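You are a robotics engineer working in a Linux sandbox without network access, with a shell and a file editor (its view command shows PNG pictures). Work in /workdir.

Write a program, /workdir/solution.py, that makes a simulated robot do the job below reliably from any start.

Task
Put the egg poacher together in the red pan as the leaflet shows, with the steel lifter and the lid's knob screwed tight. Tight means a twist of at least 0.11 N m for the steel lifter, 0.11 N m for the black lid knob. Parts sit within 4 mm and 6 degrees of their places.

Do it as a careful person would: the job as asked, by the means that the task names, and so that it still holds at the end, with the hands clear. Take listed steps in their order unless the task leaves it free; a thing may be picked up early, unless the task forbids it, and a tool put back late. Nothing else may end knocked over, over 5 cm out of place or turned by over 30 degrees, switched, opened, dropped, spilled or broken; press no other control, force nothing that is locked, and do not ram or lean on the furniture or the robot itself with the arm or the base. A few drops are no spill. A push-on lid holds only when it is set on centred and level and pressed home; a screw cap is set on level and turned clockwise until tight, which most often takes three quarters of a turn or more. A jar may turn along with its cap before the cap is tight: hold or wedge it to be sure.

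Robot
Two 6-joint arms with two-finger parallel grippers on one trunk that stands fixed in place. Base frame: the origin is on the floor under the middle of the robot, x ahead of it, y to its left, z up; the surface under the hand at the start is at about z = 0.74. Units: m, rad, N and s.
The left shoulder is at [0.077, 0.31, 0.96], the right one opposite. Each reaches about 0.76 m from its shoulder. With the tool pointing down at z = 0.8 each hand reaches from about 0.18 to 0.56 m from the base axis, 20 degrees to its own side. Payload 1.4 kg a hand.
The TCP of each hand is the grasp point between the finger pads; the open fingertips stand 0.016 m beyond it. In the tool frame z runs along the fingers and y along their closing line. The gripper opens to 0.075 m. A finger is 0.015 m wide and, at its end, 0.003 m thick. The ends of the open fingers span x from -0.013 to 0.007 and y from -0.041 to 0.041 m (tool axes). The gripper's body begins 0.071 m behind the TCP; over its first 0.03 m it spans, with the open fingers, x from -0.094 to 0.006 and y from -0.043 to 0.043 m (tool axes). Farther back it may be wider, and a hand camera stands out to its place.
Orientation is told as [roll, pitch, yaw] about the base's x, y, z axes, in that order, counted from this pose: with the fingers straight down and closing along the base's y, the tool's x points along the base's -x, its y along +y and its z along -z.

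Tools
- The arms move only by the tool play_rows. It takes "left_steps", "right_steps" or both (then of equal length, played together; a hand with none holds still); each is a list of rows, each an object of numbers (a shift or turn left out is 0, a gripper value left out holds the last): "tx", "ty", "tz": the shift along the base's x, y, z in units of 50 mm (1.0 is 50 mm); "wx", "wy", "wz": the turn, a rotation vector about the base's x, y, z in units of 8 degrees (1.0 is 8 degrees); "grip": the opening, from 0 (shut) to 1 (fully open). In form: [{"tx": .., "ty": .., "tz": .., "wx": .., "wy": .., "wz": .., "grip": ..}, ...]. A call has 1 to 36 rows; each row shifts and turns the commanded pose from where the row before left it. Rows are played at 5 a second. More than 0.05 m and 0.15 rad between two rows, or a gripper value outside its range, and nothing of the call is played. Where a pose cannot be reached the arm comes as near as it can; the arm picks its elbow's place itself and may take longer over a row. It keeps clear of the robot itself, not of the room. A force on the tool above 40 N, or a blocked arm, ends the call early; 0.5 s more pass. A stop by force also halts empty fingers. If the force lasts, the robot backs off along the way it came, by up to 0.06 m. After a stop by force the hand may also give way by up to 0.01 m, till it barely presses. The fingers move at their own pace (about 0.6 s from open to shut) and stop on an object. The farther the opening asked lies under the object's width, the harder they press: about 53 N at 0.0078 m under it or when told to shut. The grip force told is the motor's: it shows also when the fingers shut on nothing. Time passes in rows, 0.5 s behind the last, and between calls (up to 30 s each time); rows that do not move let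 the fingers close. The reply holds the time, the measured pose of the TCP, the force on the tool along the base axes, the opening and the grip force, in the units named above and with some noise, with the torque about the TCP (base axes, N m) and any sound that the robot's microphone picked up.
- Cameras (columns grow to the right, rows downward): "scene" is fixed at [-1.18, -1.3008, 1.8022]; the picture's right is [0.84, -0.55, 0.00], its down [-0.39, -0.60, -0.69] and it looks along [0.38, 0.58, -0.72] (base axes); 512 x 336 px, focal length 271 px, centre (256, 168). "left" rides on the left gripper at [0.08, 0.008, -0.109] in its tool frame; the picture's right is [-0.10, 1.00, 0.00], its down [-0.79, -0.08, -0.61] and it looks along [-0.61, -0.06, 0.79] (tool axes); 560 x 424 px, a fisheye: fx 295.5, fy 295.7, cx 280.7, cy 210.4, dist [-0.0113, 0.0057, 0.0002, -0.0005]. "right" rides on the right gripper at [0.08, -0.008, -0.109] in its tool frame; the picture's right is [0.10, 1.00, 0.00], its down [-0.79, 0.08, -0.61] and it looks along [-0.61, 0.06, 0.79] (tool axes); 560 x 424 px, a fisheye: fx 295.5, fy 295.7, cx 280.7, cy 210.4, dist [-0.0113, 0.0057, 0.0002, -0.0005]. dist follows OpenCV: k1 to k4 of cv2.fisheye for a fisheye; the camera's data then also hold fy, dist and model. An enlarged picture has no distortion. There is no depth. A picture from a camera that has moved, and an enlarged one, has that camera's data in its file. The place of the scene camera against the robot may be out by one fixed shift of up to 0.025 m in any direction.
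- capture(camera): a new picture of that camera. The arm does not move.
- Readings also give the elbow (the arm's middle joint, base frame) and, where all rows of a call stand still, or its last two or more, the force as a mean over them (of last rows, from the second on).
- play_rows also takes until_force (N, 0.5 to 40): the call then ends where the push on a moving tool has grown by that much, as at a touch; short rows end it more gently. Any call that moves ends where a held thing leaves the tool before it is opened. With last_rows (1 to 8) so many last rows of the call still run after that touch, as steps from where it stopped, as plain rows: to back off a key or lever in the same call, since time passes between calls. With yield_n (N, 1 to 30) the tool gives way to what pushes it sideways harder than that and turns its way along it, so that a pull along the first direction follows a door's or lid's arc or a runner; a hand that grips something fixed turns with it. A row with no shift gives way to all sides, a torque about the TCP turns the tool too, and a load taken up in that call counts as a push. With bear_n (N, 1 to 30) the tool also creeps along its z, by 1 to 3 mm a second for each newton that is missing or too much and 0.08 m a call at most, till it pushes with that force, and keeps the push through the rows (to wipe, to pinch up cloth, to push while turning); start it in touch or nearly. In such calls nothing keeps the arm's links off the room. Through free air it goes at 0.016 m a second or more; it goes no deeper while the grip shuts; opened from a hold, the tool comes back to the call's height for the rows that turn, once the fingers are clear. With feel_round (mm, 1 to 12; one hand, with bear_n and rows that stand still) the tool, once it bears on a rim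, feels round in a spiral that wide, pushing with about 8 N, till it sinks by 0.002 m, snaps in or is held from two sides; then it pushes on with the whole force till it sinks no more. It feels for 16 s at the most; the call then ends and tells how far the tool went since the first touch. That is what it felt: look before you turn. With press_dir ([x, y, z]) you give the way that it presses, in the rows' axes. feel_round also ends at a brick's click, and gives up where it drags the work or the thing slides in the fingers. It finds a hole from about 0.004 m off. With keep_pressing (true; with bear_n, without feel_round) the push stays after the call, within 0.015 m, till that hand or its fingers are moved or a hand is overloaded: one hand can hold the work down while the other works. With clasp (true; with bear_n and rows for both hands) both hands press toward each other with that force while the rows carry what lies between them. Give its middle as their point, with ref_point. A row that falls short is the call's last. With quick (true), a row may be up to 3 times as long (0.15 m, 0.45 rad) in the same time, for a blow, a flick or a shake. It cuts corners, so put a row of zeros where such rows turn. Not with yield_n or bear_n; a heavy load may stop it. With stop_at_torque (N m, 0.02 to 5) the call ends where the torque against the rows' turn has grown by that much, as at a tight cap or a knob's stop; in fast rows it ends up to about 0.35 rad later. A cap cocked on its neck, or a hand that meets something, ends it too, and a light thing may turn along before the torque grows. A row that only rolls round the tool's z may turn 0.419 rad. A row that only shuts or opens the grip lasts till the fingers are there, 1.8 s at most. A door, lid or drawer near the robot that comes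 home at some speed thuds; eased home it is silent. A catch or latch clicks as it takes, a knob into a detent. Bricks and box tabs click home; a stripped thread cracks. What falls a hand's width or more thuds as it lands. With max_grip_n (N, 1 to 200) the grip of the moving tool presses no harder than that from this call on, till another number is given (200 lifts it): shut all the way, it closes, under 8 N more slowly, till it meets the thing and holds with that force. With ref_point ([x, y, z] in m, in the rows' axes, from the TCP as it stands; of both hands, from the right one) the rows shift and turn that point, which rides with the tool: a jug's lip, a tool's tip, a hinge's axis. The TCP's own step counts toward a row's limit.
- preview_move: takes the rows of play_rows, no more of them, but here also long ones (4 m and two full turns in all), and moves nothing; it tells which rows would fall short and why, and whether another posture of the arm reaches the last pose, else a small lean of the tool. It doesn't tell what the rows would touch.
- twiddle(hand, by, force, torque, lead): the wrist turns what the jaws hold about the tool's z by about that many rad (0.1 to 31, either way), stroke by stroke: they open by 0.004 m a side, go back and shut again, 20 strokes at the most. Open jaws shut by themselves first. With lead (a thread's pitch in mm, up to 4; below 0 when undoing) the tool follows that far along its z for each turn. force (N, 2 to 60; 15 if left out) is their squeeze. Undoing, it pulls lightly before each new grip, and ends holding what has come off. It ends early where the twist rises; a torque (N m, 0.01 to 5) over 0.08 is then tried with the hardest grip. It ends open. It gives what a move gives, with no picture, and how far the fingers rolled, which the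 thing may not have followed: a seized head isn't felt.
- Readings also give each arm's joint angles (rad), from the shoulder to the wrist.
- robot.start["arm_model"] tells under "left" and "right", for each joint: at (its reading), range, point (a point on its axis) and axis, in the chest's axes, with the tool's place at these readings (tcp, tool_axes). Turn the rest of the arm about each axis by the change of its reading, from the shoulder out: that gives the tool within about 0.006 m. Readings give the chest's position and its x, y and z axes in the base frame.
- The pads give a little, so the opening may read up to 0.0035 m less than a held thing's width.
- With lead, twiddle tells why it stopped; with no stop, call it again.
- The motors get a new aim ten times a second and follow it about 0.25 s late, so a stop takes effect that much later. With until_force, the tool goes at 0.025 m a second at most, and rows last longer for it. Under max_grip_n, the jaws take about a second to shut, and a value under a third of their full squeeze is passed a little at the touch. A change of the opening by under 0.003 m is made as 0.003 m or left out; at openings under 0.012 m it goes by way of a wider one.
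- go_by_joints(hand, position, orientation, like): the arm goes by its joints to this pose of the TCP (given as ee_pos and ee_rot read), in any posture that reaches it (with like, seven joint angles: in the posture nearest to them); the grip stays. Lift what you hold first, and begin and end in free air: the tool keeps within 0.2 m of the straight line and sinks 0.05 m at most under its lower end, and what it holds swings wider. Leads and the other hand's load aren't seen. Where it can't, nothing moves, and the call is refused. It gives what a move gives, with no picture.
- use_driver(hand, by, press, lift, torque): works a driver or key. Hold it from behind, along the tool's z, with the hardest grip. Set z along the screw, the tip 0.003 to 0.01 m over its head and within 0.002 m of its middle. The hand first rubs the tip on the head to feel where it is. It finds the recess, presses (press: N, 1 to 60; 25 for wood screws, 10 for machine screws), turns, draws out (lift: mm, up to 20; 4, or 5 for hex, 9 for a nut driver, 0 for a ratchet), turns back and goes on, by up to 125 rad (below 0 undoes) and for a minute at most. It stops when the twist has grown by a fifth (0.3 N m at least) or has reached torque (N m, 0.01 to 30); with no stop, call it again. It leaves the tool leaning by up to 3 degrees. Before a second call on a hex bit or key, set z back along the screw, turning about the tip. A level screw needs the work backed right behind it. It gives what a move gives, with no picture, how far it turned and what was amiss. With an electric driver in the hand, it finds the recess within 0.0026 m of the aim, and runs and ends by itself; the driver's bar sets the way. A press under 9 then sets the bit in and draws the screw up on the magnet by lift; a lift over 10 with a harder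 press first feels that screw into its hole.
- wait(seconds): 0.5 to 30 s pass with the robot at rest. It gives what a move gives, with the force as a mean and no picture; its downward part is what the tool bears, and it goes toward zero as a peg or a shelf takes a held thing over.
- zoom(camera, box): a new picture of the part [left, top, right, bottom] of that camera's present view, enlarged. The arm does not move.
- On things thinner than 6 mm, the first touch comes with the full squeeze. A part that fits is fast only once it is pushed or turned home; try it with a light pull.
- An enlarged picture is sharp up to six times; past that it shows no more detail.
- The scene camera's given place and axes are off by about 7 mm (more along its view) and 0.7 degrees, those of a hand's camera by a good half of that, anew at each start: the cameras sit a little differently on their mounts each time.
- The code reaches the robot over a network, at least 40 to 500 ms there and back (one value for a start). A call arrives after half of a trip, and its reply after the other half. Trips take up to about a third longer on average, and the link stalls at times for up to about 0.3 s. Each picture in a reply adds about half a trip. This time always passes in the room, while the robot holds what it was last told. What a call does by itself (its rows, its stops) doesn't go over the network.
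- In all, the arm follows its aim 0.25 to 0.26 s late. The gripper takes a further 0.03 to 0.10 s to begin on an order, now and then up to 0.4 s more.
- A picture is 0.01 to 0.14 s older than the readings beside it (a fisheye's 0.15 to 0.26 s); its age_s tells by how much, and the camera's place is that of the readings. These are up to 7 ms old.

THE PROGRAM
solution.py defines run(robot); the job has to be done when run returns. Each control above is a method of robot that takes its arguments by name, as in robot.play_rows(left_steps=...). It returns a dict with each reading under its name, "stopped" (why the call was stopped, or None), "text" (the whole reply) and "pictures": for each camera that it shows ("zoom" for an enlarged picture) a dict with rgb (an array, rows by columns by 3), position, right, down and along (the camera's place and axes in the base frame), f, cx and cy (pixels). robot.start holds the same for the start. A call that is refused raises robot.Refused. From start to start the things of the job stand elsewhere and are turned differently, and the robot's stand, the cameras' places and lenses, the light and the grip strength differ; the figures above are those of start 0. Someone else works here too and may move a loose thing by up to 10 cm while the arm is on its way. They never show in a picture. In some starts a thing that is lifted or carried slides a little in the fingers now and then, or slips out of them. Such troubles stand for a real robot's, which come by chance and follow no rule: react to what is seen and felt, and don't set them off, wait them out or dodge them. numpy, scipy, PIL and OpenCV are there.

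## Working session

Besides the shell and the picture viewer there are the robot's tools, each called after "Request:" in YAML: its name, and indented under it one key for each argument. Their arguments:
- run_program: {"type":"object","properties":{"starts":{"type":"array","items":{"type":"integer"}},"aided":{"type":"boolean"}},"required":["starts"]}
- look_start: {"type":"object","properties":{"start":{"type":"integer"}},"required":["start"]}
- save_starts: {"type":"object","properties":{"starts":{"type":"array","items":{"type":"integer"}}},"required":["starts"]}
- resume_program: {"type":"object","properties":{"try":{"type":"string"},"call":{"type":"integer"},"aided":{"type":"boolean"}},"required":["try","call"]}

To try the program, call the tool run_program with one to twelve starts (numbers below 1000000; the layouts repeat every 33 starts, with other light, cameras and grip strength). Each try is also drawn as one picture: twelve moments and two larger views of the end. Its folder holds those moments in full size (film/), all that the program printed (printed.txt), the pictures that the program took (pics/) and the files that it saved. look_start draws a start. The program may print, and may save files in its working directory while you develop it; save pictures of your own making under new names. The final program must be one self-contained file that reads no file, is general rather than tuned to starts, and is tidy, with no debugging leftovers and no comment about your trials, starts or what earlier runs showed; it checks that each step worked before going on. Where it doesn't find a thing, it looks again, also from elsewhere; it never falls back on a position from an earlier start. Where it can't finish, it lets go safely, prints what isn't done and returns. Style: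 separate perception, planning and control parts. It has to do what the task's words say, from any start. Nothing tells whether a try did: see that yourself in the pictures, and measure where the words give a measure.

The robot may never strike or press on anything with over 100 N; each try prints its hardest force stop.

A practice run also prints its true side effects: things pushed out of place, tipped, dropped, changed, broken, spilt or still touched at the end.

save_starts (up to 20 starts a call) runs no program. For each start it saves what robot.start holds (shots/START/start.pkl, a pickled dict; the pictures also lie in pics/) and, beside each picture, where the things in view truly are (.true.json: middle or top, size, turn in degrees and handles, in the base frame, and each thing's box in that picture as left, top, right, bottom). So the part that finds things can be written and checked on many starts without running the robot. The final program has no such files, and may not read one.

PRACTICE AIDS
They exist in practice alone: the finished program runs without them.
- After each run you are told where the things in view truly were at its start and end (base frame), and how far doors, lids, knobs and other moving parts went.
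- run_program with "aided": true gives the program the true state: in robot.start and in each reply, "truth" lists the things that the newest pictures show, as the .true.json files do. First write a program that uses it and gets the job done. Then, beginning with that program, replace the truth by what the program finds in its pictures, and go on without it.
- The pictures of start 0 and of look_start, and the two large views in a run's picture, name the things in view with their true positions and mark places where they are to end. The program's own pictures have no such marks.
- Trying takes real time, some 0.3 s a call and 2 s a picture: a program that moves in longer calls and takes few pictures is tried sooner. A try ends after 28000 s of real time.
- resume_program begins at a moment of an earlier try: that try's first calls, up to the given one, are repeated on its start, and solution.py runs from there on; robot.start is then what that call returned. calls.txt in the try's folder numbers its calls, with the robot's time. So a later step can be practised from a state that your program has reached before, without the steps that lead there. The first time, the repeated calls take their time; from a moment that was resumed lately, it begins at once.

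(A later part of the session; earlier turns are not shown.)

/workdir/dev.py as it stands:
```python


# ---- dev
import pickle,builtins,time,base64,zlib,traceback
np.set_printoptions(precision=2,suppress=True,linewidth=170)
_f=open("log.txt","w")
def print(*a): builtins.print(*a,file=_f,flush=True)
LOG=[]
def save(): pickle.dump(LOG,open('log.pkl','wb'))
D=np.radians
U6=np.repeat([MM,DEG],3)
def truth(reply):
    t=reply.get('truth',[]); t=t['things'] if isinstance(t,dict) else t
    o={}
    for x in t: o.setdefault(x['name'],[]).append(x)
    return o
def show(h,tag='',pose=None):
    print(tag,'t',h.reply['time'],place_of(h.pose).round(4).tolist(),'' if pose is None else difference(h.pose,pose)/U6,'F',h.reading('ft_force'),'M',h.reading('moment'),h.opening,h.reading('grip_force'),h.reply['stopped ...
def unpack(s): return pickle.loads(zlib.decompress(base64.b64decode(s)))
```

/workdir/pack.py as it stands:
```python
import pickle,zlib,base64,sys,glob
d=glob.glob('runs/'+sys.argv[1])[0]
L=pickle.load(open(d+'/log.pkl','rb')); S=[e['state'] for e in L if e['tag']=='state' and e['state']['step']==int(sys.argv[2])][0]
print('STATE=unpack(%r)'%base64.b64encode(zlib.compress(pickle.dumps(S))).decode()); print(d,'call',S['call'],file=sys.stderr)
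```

Request:
run_program:
  starts: [180,181,182,183,184,185,186,187]

```text
start 180: the program ran to its end; ended at 1590 s after 1066 calls; force stops 0; side effects: none; picture: runs/052_start180/film.png
truly, at the start (base frame, m): red poacher pan middle [0.534, 0.09, 0.774], turned -90.0 degrees; cup plate middle [0.533, 0.453, 0.767], turned -93.0 degrees; poaching cup middle [0.342, 0.058, 0.763], turned -72.0 degrees; poaching cup middle [0.45, 0.297, 0.773], turned -59.0 degrees; poaching cup middle [0.499, -0.076, 0.773], turned -24.0 degrees; poaching cup middle [0.37, -0.256, 0.773], turned 171.0 degrees; glass lid middle [0.535, -0.251, 0.773], turned -90.0 degrees; steel lifter middle [0.621, 0.331, 0.762], turned -149.0 degrees; black lid knob middle [0.365, -0.109, 0.767], turned -120.0 degrees; grey draining board middle [0.483, 0.408, 0.749], turned -93.0 degrees
truly, at the end (base frame, m): red poacher pan middle [0.54, 0.082, 0.774], turned -89.0 degrees; cup plate middle [0.539, 0.083, 0.788], turned -90.0 degrees; poaching cup middle [0.574, 0.048, 0.778], turned -45.0 degrees; poaching cup middle [0.503, 0.118, 0.778], turned 136.0 degrees; poaching cup middle [0.575, 0.118, 0.778], turned 44.0 degrees; poaching cup middle [0.503, 0.047, 0.778], turned -135.0 degrees; glass lid middle [0.539, 0.083, 0.824], turned -64.0 degrees; steel lifter middle [0.539, 0.083, 0.799], turned -131.0 degrees; black lid knob middle [0.539, 0.083, 0.848], turned -97.0 degrees; grey draining board middle [0.483, 0.408, 0.749], turned -93.0 degrees; cream draining board middle [0.489, -0.205, 0.745], turned -90.0 degrees
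Mishap: the cup isn't where it was expected.
The egg poacher is put together.

start 181: the program ran to its end; ended at 2221 s after 1157 calls; force stops 0; side effects: poach cup4 on the floor; picture: runs/052_start181/film.png
truly, at the start (base frame, m): red poacher pan middle [0.524, 0.196, 0.774], turned -90.0 degrees; cup plate middle [0.529, 0.523, 0.767], turned -94.0 degrees; poaching cup middle [0.572, 0.356, 0.773], turned -15.0 degrees; poaching cup middle [0.296, 0.364, 0.767], turned 146.0 degrees; poaching cup middle [0.392, 0.021, 0.773], turned 62.0 degrees; poaching cup middle [0.318, -0.114, 0.768], turned 106.0 degrees; glass lid middle [0.535, -0.151, 0.773], turned -90.0 degrees; steel lifter middle [0.666, 0.469, 0.752], turned -20.0 degrees; black lid knob middle [0.621, 0.044, 0.767], turned -139.0 degrees; cream draining board middle [0.489, -0.105, 0.745], turned -90.0 degrees; grey draining board middle [0.477, 0.479, 0.749], turned -94.0 degrees
truly, at the end (base frame, m): red poacher pan middle [0.524, 0.197, 0.774], turned -90.0 degrees; cup plate middle [0.524, 0.197, 0.788], turned -90.0 degrees; poaching cup middle [0.575, 0.354, 0.773], turned -10.0 degrees; poaching cup middle [0.296, 0.364, 0.767], turned 146.0 degrees; poaching cup middle [0.487, 0.233, 0.778], turned 135.0 degrees; poaching cup middle [0.152, 0.417, 0.023], turned 141.0 degrees; glass lid middle [0.535, -0.151, 0.773], turned -90.0 degrees; steel lifter middle [0.524, 0.197, 0.799], turned 169.0 degrees; black lid knob middle [0.621, 0.044, 0.767], turned -139.0 degrees; grey draining board middle [0.477, 0.479, 0.749], turned -94.0 degrees
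Mishap: stopped in row 18 (left hand): the held thing left the tool; the commanded pose is now the measured one.
Mishap: there is no place for the cup as it is held.
Mishap: there is no place for the cup as it is held.
Mishap: the cup isn't to be seen.
Mishap: the cup isn't to be seen.
Mishap: the cup isn't to be seen.
Mishap: the cup isn't to be seen.
Mishap: the cup isn't to be seen.
Mishap: the cup isn't to be seen.
Mishap: the cup isn't to be seen.
Mishap: the cup isn't to be seen.
Mishap: the cup isn't to be seen.
Not done: put a cup in; put a cup in; put a cup in; check the cups; put the lid on; set the knob on its stud; screw the knob tight.

start 182: the program ran to its end; ended at 2417 s after 1147 calls; force stops 0; side effects: poach plate on the floor; poach lifter on the floor; picture: runs/052_start182/film.png
truly, at the start (base frame, m): red poacher pan middle [0.557, 0.118, 0.774], turned -88.0 degrees; cup plate middle [0.568, 0.479, 0.767], turned -90.0 degrees; poaching cup middle [0.54, 0.301, 0.773], turned -136.0 degrees; poaching cup middle [0.355, 0.394, 0.769], turned -1.0 degrees; poaching cup middle [0.542, -0.051, 0.773], turned 93.0 degrees; poaching cup middle [0.364, -0.039, 0.769], turned 13.0 degrees; glass lid middle [0.46, -0.241, 0.773], turned 98.0 degrees; steel lifter middle [0.412, 0.514, 0.762], turned -11.0 degrees; black lid knob middle [0.45, -0.031, 0.767], turned 174.0 degrees; grey draining board middle [0.52, 0.431, 0.749], turned -90.0 degrees
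truly, at the end (base frame, m): red poacher pan middle [0.557, 0.118, 0.774], turned -88.0 degrees; cup plate middle [0.469, 0.914, 0.035], turned -162.0 degrees; poaching cup middle [0.548, 0.461, 0.778], turned -9.0 degrees; poaching cup middle [0.355, 0.394, 0.769], turned -1.0 degrees; poaching cup middle [0.542, -0.051, 0.773], turned 93.0 degrees; poaching cup middle [0.364, -0.039, 0.769], turned 13.0 degrees; glass lid middle [0.46, -0.241, 0.773], turned 98.0 degrees; steel lifter middle [0.462, 0.917, 0.02], turned -156.0 degrees; black lid knob middle [0.45, -0.031, 0.767], turned 174.0 degrees; grey draining board middle [0.52, 0.431, 0.749], turned -90.0 degrees
Mishap: the steel lifter isn't where it was seen.
Mishap: stopped in row 7 (left hand): the held thing left the tool; the commanded pose is now the measured one.
Mishap: the cup plate isn't where it was expected.
Mishap: the cup plate isn't where it was expected.
Mishap: the steel lifter isn't where it was expected.
Mishap: stopped in row 12 (left hand): the held thing left the tool; the commanded pose is now the measured one.
Mishap: the steel lifter isn't to be seen.
Mishap: the steel lifter isn't to be seen.
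Mishap: the steel lifter isn't to be seen.
Mishap: the steel lifter isn't to be seen.
Mishap: the steel lifter isn't to be seen.
Mishap: the steel lifter isn't to be seen.
Mishap: the steel lifter isn't to be seen.
Not done: set the steel lifter on its stud; screw the steel lifter tight; square the cup plate in the pan; put a cup in; put a cup in; put a cup in; put a cup in; check the cups; put the lid on; set the knob on its stud; screw the knob tight.

start 183: the program ran to its end; ended at 2039 s after 1224 calls; force stops 0; side effects: none; picture: runs/052_start183/film.png
truly, at the start (base frame, m): red poacher pan middle [0.462, 0.083, 0.774], turned -84.0 degrees; cup plate middle [0.478, 0.421, 0.767], turned -92.0 degrees; poaching cup middle [0.251, 0.254, 0.767], turned 167.0 degrees; poaching cup middle [0.316, 0.452, 0.773], turned 97.0 degrees; poaching cup middle [0.463, -0.093, 0.773], turned 29.0 degrees; poaching cup middle [0.319, -0.251, 0.773], turned 176.0 degrees; glass lid middle [0.487, -0.249, 0.773], turned -90.0 degrees; steel lifter middle [0.314, 0.384, 0.761], turned 22.0 degrees; black lid knob middle [0.369, -0.1, 0.767], turned -161.0 degrees; cream draining board middle [0.441, -0.203, 0.745], turned -90.0 degrees; grey draining board middle [0.428, 0.375, 0.749], turned -92.0 degrees
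truly, at the end (base frame, m): red poacher pan middle [0.464, 0.079, 0.774], turned -84.0 degrees; cup plate middle [0.463, 0.079, 0.788], turned -85.0 degrees; poaching cup middle [0.496, 0.118, 0.778], turned 49.0 degrees; poaching cup middle [0.5, 0.046, 0.778], turned -40.0 degrees; poaching cup middle [0.424, 0.111, 0.778], turned 140.0 degrees; poaching cup middle [0.43, 0.041, 0.778], turned -130.0 degrees; glass lid middle [0.464, 0.079, 0.824], turned -56.0 degrees; steel lifter middle [0.463, 0.079, 0.799], turned -160.0 degrees; black lid knob middle [0.464, 0.079, 0.848], turned -152.0 degrees; grey draining board middle [0.428, 0.375, 0.749], turned -92.0 degrees; cream draining board middle [0.441, -0.203, 0.745], turned -90.0 degrees; napkin middle [0.627, -0.47, 0.763], its own corners [[0.633, -0.485, 0.741], [0.69, -0.551, 0.745], [0.702, -0.479, 0.771], [0.507, -0.383, 0.743]], 23% lying open
Mishap: stopped in row 2 (left hand): the held thing left the tool; the commanded pose is now the measured one.
Mishap: stopped in row 5 (left hand): the held thing left the tool; the commanded pose is now the measured one.
Mishap: stopped in row 7 (left hand): the held thing left the tool; the commanded pose is now the measured one.
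Mishap: stopped in row 10 (left hand): the held thing left the tool; the commanded pose is now the measured one.
Mishap: the cup isn't where it was expected.
The egg poacher is put together.

start 184: the program ran to its end; ended at 1472 s after 980 calls; force stops 0; side effects: none; picture: runs/052_start184/film.png
truly, at the start (base frame, m): red poacher pan middle [0.484, 0.14, 0.774], turned -90.0 degrees; cup plate middle [0.46, 0.5, 0.767], turned -90.0 degrees; poaching cup middle [0.293, 0.212, 0.763], turned 27.0 degrees; poaching cup middle [0.422, 0.326, 0.773], turned 83.0 degrees; poaching cup middle [0.288, 0.009, 0.768], turned 95.0 degrees; poaching cup middle [0.418, -0.047, 0.773], turned -23.0 degrees; glass lid middle [0.485, -0.201, 0.773], turned -90.0 degrees; steel lifter middle [0.545, 0.318, 0.762], turned -76.0 degrees; black lid knob middle [0.55, -0.009, 0.767], turned 77.0 degrees; cream draining board middle [0.439, -0.155, 0.745], turned -90.0 degrees; grey draining board middle [0.413, 0.451, 0.749], turned -90.0 degrees; leaflet middle [0.729, 0.16, 0.873], turned -92.0 degrees
truly, at the end (base frame, m): red poacher pan middle [0.485, 0.139, 0.774], turned -90.0 degrees; cup plate middle [0.486, 0.138, 0.788], turned -91.0 degrees; poaching cup middle [0.523, 0.172, 0.778], turned 44.0 degrees; poaching cup middle [0.45, 0.102, 0.778], turned -137.0 degrees; poaching cup middle [0.451, 0.174, 0.778], turned 134.0 degrees; poaching cup middle [0.52, 0.102, 0.778], turned -46.0 degrees; glass lid middle [0.487, 0.138, 0.824], turned -58.0 degrees; steel lifter middle [0.486, 0.138, 0.799], turned 150.0 degrees; black lid knob middle [0.487, 0.138, 0.848], turned 69.0 degrees; grey draining board middle [0.413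, 0.451, 0.749], turned -90.0 degrees; cream draining board middle [0.439, -0.155, 0.745], turned -90.0 degrees; napkin middle [0.626, -0.42, 0.763], its own corners [[0.633, -0.435, 0.741], [0.689, -0.501, 0.745], [0.702, -0.429, 0.771], [0.507, -0.333, 0.743]], 23% lying open
The egg poacher is put together.

start 185: the program ran to its end; ended at 1755 s after 948 calls; force stops 0; side effects: none; picture: runs/052_start185/film.png
truly, at the start (base frame, m): red poacher pan middle [0.534, 0.09, 0.774], turned -90.0 degrees; cup plate middle [0.527, 0.448, 0.767], turned -91.0 degrees; poaching cup middle [0.39, 0.284, 0.773], turned -165.0 degrees; poaching cup middle [0.521, 0.262, 0.773], turned 149.0 degrees; poaching cup middle [0.333, 0.026, 0.763], turned -176.0 degrees; poaching cup middle [0.388, -0.27, 0.773], turned 3.0 degrees; glass lid middle [0.535, -0.251, 0.773], turned -90.0 degrees; steel lifter middle [0.609, 0.29, 0.762], turned 110.0 degrees; black lid knob middle [0.344, 0.128, 0.757], turned 14.0 degrees; cream draining board middle [0.489, -0.205, 0.745], turned -90.0 degrees; grey draining board middle [0.479, 0.401, 0.749], turned -91.0 degrees
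truly, at the end (base frame, m): red poacher pan middle [0.533, 0.093, 0.774], turned -90.0 degrees; cup plate middle [0.532, 0.093, 0.788], turned -90.0 degrees; poaching cup middle [0.496, 0.129, 0.778], turned 134.0 degrees; poaching cup middle [0.497, 0.057, 0.778], turned -135.0 degrees; poaching cup middle [0.568, 0.128, 0.778], turned 46.0 degrees; poaching cup middle [0.567, 0.057, 0.778], turned -45.0 degrees; glass lid middle [0.532, 0.094, 0.824], turned -61.0 degrees; steel lifter middle [0.532, 0.093, 0.799], turned -155.0 degrees; black lid knob middle [0.532, 0.094, 0.848], turned 27.0 degrees; grey draining board middle [0.479, 0.401, 0.749], turned -91.0 degrees; cream draining board middle [0.489, -0.205, 0.745], turned -90.0 degrees
The egg poacher is put together.

start 186: the program ran to its end; ended at 1754 s after 1082 calls; force stops 0; side effects: none; picture: runs/052_start186/film.png
truly, at the start (base frame, m): red poacher pan middle [0.567, -0.035, 0.774], turned -92.0 degrees; cup plate middle [0.579, 0.346, 0.767], turned -91.0 degrees; poaching cup middle [0.371, 0.023, 0.763], turned 36.0 degrees; poaching cup middle [0.464, 0.158, 0.773], turned 12.0 degrees; poaching cup middle [0.422, -0.288, 0.773], turned 3.0 degrees; poaching cup middle [0.367, -0.196, 0.767], turned 56.0 degrees; glass lid middle [0.585, -0.351, 0.773], turned -90.0 degrees; steel lifter middle [0.423, 0.256, 0.762], turned -126.0 degrees; black lid knob middle [0.482, -0.194, 0.767], turned -96.0 degrees; cream draining board middle [0.539, -0.305, 0.745], turned -90.0 degrees; grey draining board middle [0.53, 0.299, 0.749], turned -91.0 degrees
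truly, at the end (base frame, m): red poacher pan middle [0.572, -0.034, 0.774], turned -92.0 degrees; cup plate middle [0.572, -0.033, 0.788], turned -91.0 degrees; poaching cup middle [0.608, 0.002, 0.778], turned 44.0 degrees; poaching cup middle [0.605, -0.069, 0.778], turned -49.0 degrees; poaching cup middle [0.536, -0.067, 0.778], turned -138.0 degrees; poaching cup middle [0.537, 0.003, 0.778], turned 133.0 degrees; glass lid middle [0.572, -0.033, 0.824], turned -62.0 degrees; steel lifter middle [0.572, -0.033, 0.799], turned 130.0 degrees; black lid knob middle [0.572, -0.033, 0.848], turned -93.0 degrees; grey draining board middle [0.53, 0.299, 0.749], turned -91.0 degrees; cream draining board middle [0.539, -0.305, 0.745], turned -90.0 degrees
Mishap: stopped in row 7 (left hand): the held thing left the tool; the commanded pose is now the measured one.
The egg poacher is put together.

start 187: the program ran to its end; ended at 1513 s after 971 calls; force stops 0; side effects: none; picture: runs/052_start187/film.png
truly, at the start (base frame, m): red poacher pan middle [0.417, 0.033, 0.774], turned -93.0 degrees; cup plate middle [0.437, 0.383, 0.767], turned -90.0 degrees; poaching cup middle [0.359, 0.188, 0.773], turned -4.0 degrees; poaching cup middle [0.27, 0.339, 0.773], turned 44.0 degrees; poaching cup middle [0.413, -0.16, 0.773], turned 7.0 degrees; poaching cup middle [0.228, -0.249, 0.769], turned -15.0 degrees; glass lid middle [0.44, -0.306, 0.773], turned -89.0 degrees; steel lifter middle [0.479, 0.253, 0.762], turned 24.0 degrees; black lid knob middle [0.238, 0.001, 0.757], turned 156.0 degrees; grey draining board middle [0.389, 0.335, 0.749], turned -90.0 degrees; cream draining board middle [0.393, -0.261, 0.745], turned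 -89.0 degrees; leaflet middle [0.68, 0.064, 0.873], turned -94.0 degrees
truly, at the end (base frame, m): red poacher pan middle [0.421, 0.029, 0.774], turned -93.0 degrees; cup plate middle [0.421, 0.03, 0.788], turned -94.0 degrees; poaching cup middle [0.454, -0.008, 0.778], turned -48.0 degrees; poaching cup middle [0.384, -0.003, 0.778], turned -137.0 degrees; poaching cup middle [0.458, 0.063, 0.778], turned 42.0 degrees; poaching cup middle [0.387, 0.068, 0.778], turned 131.0 degrees; glass lid middle [0.423, 0.028, 0.824], turned -31.0 degrees; steel lifter middle [0.421, 0.03, 0.799], turned 22.0 degrees; black lid knob middle [0.423, 0.028, 0.848], turned 115.0 degrees; grey draining board middle [0.389, 0.335, 0.749], turned -90.0 degrees; cream draining board middle [0.393, -0.261, 0.745], turned -89.0 degrees; napkin middle [0.577, -0.52, 0.763], its own corners [[0.583, -0.535, 0.741], [0.64, -0.601, 0.745], [0.652, -0.529, 0.771], [0.457, -0.433, 0.743]], 23% lying open
The egg poacher is put together.
```

```bash
cd /workdir; md5sum solution.py; wc -l src/*.py; ls runs/052_start181 runs/052_start182; ls runs/052_start181/pics | wc -l; head -5 runs/052_start181/calls.txt; cat pm.py; cat mk.sh; cat e/full.py
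```

```text
433124ad14ba25f46d0a8fc15b66ce5a  solution.py
   227 src/a_geometry.py
   192 src/b_parts.py
    47 src/b_shapes.py
   313 src/c_view.py
   125 src/d_fit.py
   167 src/e_find.py
   283 src/e_world.py
   404 src/f_plan.py
   168 src/g_control.py
   573 src/h_job.py
  2499 total
runs/052_start181:
calls.txt
film
film.png
pics
printed.txt
solution.py

runs/052_start182:
calls.txt
film
film.png
pics
printed.txt
solution.py
662
1 2.0 s play_rows
2 6.0 s play_rows
3 6.0 s capture
4 8.7 s play_rows
5 8.7 s capture
import sys,cv2,numpy as np
cols=int(sys.argv[1]); ims=[]
for a in sys.argv[2:]:
    run,names=a.split(':')
    for n in names.split(','):
        im=cv2.imread(f'runs/{run}/pics/{n}.png'); s=400/max(im.shape[:2]); im=cv2.resize(im,None,fx=s,fy=s,interpolation=cv2.INTER_AREA)
        c=np.zeros((400,400,3),np.uint8); c[:im.shape[0],:im.shape[1]]=im; cv2.putText(c,n,(4,16),0,.55,(0,255,255),2); ims.append(c)
while len(ims)%cols: ims.append(0*ims[0])
cv2.imwrite('v/a.png',np.vstack([np.hstack(ims[i:i+cols]) for i in range(0,len(ims),cols)]))
#!/bin/bash
# mk.sh script.py [runglob [checkpoint]] : dev solution
{ cat /workdir/src/*.py /workdir/dev.py; [ -n "$2" ] && python3 /workdir/pack.py $2 $3; cat $1; } > /workdir/solution.py; python3 -m py_compile /workdir/solution.py
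CALLS=[0]; LAST={}; JOB=[None]
class Proxy:
    def __init__(s,r): s._r=r
    def __getattr__(s,k):
        a=getattr(s._r,k)
        if k not in ('play_rows','capture','zoom','wait'): return a
        def f(**kw):
            CALLS[0]+=1; r=a(**kw)
            if 'time' in r: LAST['t']=r['time']
            if r.get('truth') and k!='play_rows': LAST['truth']=truth(r); LAST.setdefault('all',{}).update({k:v for k,v in truth(r).items() if k!='poaching cup' or len(v)==4})
            if r.get('stopped') and 'torque grew' not in r['stopped']: print(T(),'STOPPED',r['stopped'][:200])
            x=[l for l in r.get('text','').split('\n') if re.search('sound|heard|thud|click|crack|out of reach',l)]
            if x: print('   TEXT',str(x)[:250])
            return r
        return f
import re
NAMES={'pan':'red poacher pan','cup':'poaching cup','lid knob':'black lid knob'}
def true_of(thing,pose):
    c=thing.shape.centre(pose); xs=LAST.get('truth',{}).get(NAMES.get(thing.shape.name,thing.shape.name),[])
    if not xs: return ''
    x=min(xs,key=lambda x:length(c-x['centre']))
    return 'true %s y%.0f t%.0f err %s'%(x['centre'],x['yaw'],x['tilt'],((c-x['centre'])/MM).round(1))
def brief(t): return 'None' if t.pose is None else '%s y%.0f t%.0f'%(t.centre.round(3).tolist(),yaw_of(t.pose)/DEG,tilt(t.pose)/DEG)
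def keep(view,tag,items=(),**k):
    p=dict(view.picture); p['rgb']=cv2.imencode('.jpg',p['rgb'],[1,97,cv2.IMWRITE_JPEG_SAMPLING_FACTOR,cv2.IMWRITE_JPEG_SAMPLING_FACTOR_444])[1]
    LOG.append(dict(tag=tag,pic=p,side=view.side,opening=view.opening,pose=view.pose,items=list(items),**k)); return len(LOG)-1
def snap(W): return [t.pose for t in W.things]
def wrapm(cls,name,after=None,before=None):
    f=getattr(cls,name)
    def g(s,*a,**k):
        if before: before(s,*a,**k)
        r=f(s,*a,**k)
        if after: after(s,r,*a,**k)
        return r
    setattr(cls,name,g)
def T(): return '[%d %.0fs]'%(CALLS[0],LAST.get('t',0))
def _measure(W,r,thing,view,spread):
    n=keep(view,'fit '+thing.shape.name,[(thing.shape.name,r[0])],world=snap(W),thing=W.things.index(thing),spread=spread,truth=LAST.get('truth'))
    print('    #%d'%n,'held' if spread is HELD else 'fit',thing.shape.name,'s%.2f'%r[1],'LOOSE %.2f'%LAST['s']*int(r[1]>LAST['s']+0.08),'moved',(difference(r[0],thing.pose)/U6).round(1),'y%.1f t%.1f'%(yaw_of(r[0])/DEG,tilt(r[0])/DEG),true_of(thing,r[0]))
wrapm(World,'measure',_measure)
def _fit(W,r,thing,views,spread,pose=None):
    LAST['s']=r[1]
    if len(views)!=1: print('    refit',thing.shape.name,len(views),round(r[1],2))
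    elif views[0].lens is not None: print('    watch',thing.shape.name,round(r[1],2))
wrapm(World,'fit',_fit)
def _refind(W,r,thing,close):
    n=keep(close,'refind',[(thing.shape.name,thing.pose)],world=snap(W),thing=W.things.index(thing),truth=LAST.get('truth'))
    print('    #%d refind'%n,thing.shape.name,'s%.2f'%r,brief(thing),true_of(thing,thing.pose))
wrapm(World,'refind',_refind)
wrapm(World,'doubted',lambda W,r,v,*b:keep(v,'wide',[(t.shape.name,t.pose) for t in W.known() if t.shape is not LEAFLET],world=snap(W)))
wrapm(World,'search',lambda W,r,t,*a:print('  search',t.shape.name,'s%.2f'%r,brief(t),len(t.candidates),'cpu %.0f'%time.process_time()))
def _views(W,views,*a):
    n=len(LOG)
    for v in views: keep(v,'survey' if not any(e['tag']=='mapped' for e in LOG) else 'resurvey',group=n)
    LOG.append(dict(tag='cal',models={s:(m.given_mount,m.errors) for s,m in JOB[0].models.items()})); LOG.append(dict(tag='mapped',world=snap(W),state=state(JOB[0]),truth=dict(LAST.get('all',{})))); save()
wrapm(World,'map_all',before=_views); wrapm(World,'update',before=_views)
def ginfo(shape,grip,g): return 'grip%d pitch %.0f'%(GRIPS[shape].index(grip),np.arctan2(-g[2,0],-g[2,2])/DEG)
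wrapm(Planner,'placing',lambda P,r,side,grip,held,*a:print('  placing','goal' if r[0] in P.goals else 'stop','fall'*(r[0].fall>0),place_of(r[0].pose).round(3).tolist(),'tilt %.0f'%(tilt(r[0].pose)/DEG),'q',P.rater.models[side].joints(r[1])))
wrapm(Job,'pick_up',lambda J,r,P:print('  picked',J.load.hand.side,ginfo(P.shape,J.load.grip,inverse(J.load.held)),'w',J.load.hand.opening,'F',J.load.hand.reading('ft_force'),'q',J.load.hand.q),lambda J,P:print(T(),'PICK',P.shape.name,brief(P.thing),'cost %.1f'%P.grasp()[0]))
wrapm(Job,'look_at',lambda J,r,t,*a:print('  look_at',t.shape.name,r.side,place_of(r.pose).round(3).tolist(),'q',r.q))
wrapm(Hand,'drag',lambda h,r,p:print('  DRAGGED',(difference(h.pose,p)/U6).round(1),'F',h.force))
def _reach(h,r,p):
    q=h.model.joints(p); s=length(place_of(h.model.tool(h.model.nearest_joints(p,LEAST_ELBOW)))-place_of(p))/MM
    if q[2]<0.68 or s>0.1: print('  REACH',r,'elbow %.2f short %.1f'%(q[2],s))
wrapm(Hand,'reaches',_reach)
_wo=way_out
def way_out(*a):
    r=_wo(*a)
    if r: print('  WAY OUT',r[1].round(3).tolist())
    return r
wrapm(Job,'let_go',before=lambda J:print('  LET GO'))
wrapm(Hand,'approach',lambda h,r,poses,**k:print('    approached',(difference(h.pose,poses[-1])/U6).round(1),'F',h.force.round(1)))
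wrapm(Hand,'touch_down',lambda h,r,p:print('    down %.1f'%(r/MM),(difference(h.pose,p)/U6).round(1),'F',h.force.round(1)))
wrapm(Job,'misfit',lambda J,r,h,t,p:print('  MISFIT',t.shape.name,(r/U6).round(1)))
def _follow(h,r,path,*a,**k):
    if 'stop_at_torque' in k: print('    stroke',r,'yaw %.0f -> %.0f'%(yaw_of(h.model.tool(path[0]))/DEG,yaw_of(h.pose)/DEG),'F',h.reading('ft_force'),'Mz',h.reading('moment')[2],'w',h.opening)
wrapm(Hand,'follow',_follow)
def state(J):
    W=J.world; i=W.things.index
    return dict(models={s:(m.given_mount,m.errors) for s,m in J.models.items()},poses=snap(W),former=[t.former for t in W.things],asm={i(t):p for t,p in W.assembly.items()},maps=[np.packbits(m) for m in (W.table,W.cloth,W.rack)],active=J.active and J.active.side,lens={s:{k:v for k,v in h.lens.picture.items() if k!='rgb'} for s,h in J.hands.items()},
        flags=(J.calibrated,J.squared,J.cups_checked,[i(t) for t in J.tight],J.mishaps),load=J.load and (J.load.hand.side,i(J.load.thing),GRIPS[J.load.thing.shape].index(J.load.grip),J.load.held))
STEP=[0]
class Until(BaseException): pass
_take=Job.take_step
def take_step(J):
    if STEP[0]>=globals().get('UNTIL',99) or not J.mishaps and J.to_do()[0][0] in globals().get('STOP_AT',()): raise Until()
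    if J.calibrated: LOG.append(dict(tag='state',state=dict(state(J),step=STEP[0],call=CALLS[0])))
    print(T(),'STEP',STEP[0],J.to_do()[0][0],'m%d'%J.mishaps,'cpu %.0f'%time.process_time(),'mem %d'%(resource.getrusage(0).ru_maxrss/1024)); save(); STEP[0]+=1
    try: _take(J)
    except Mishap: raise
    except Exception: print('EXC',traceback.format_exc()); raise
Job.take_step=take_step
import resource
_Job=Job
def Job(robot):
    if 'STATE' in globals():
        S=STATE; STEP[0]=S['step']; CALLS[0]=S['call']
        for s in SIDES: robot.start.setdefault('pictures',{})[s]=dict(S['lens'][s],rgb=np.zeros((424,560,3),np.uint8))
    J=JOB[0]=_Job(robot); W=J.world
    if 'STATE' in globals():
        for s,h in J.hands.items(): h.model=ArmModel(s,*S['models'][s])
        for t,p,f in zip(W.things,S['poses'],S.get('former',[None]*12)): t.pose=p; t.former=f
        W.assembly={W.things[k]:p for k,p in S['asm'].items()}; J.active=J.hands.get(S['active'])
        W.table,W.cloth,W.rack=(np.unpackbits(m)[:W.table.size].reshape(W.table.shape)>0 for m in S['maps'])
        J.calibrated,J.squared,J.cups_checked,tight,J.mishaps=S.get('flags') or (True,S['step']>3,False,[11]*(S['step']>2),0); J.tight={W.things[k] for k in tight}
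        if S.get('load'): s,k,g,held=S['load']; J.load=Load(J.hands[s],GRIPS[W.things[k].shape][g],W.things[k],held)
        LOG.append(dict(tag='cal',models=S['models'])); LOG.append(dict(tag='mapped',world=snap(W)))
    return J
_run=run
def run(robot):
    try: _run(Proxy(robot))
    except Until: pass
    except Exception: print('EXC',traceback.format_exc())
    print(T(),'END cpu %.0f'%time.process_time(),'mem %d'%(resource.getrusage(0).ru_maxrss/1024)); save()
```

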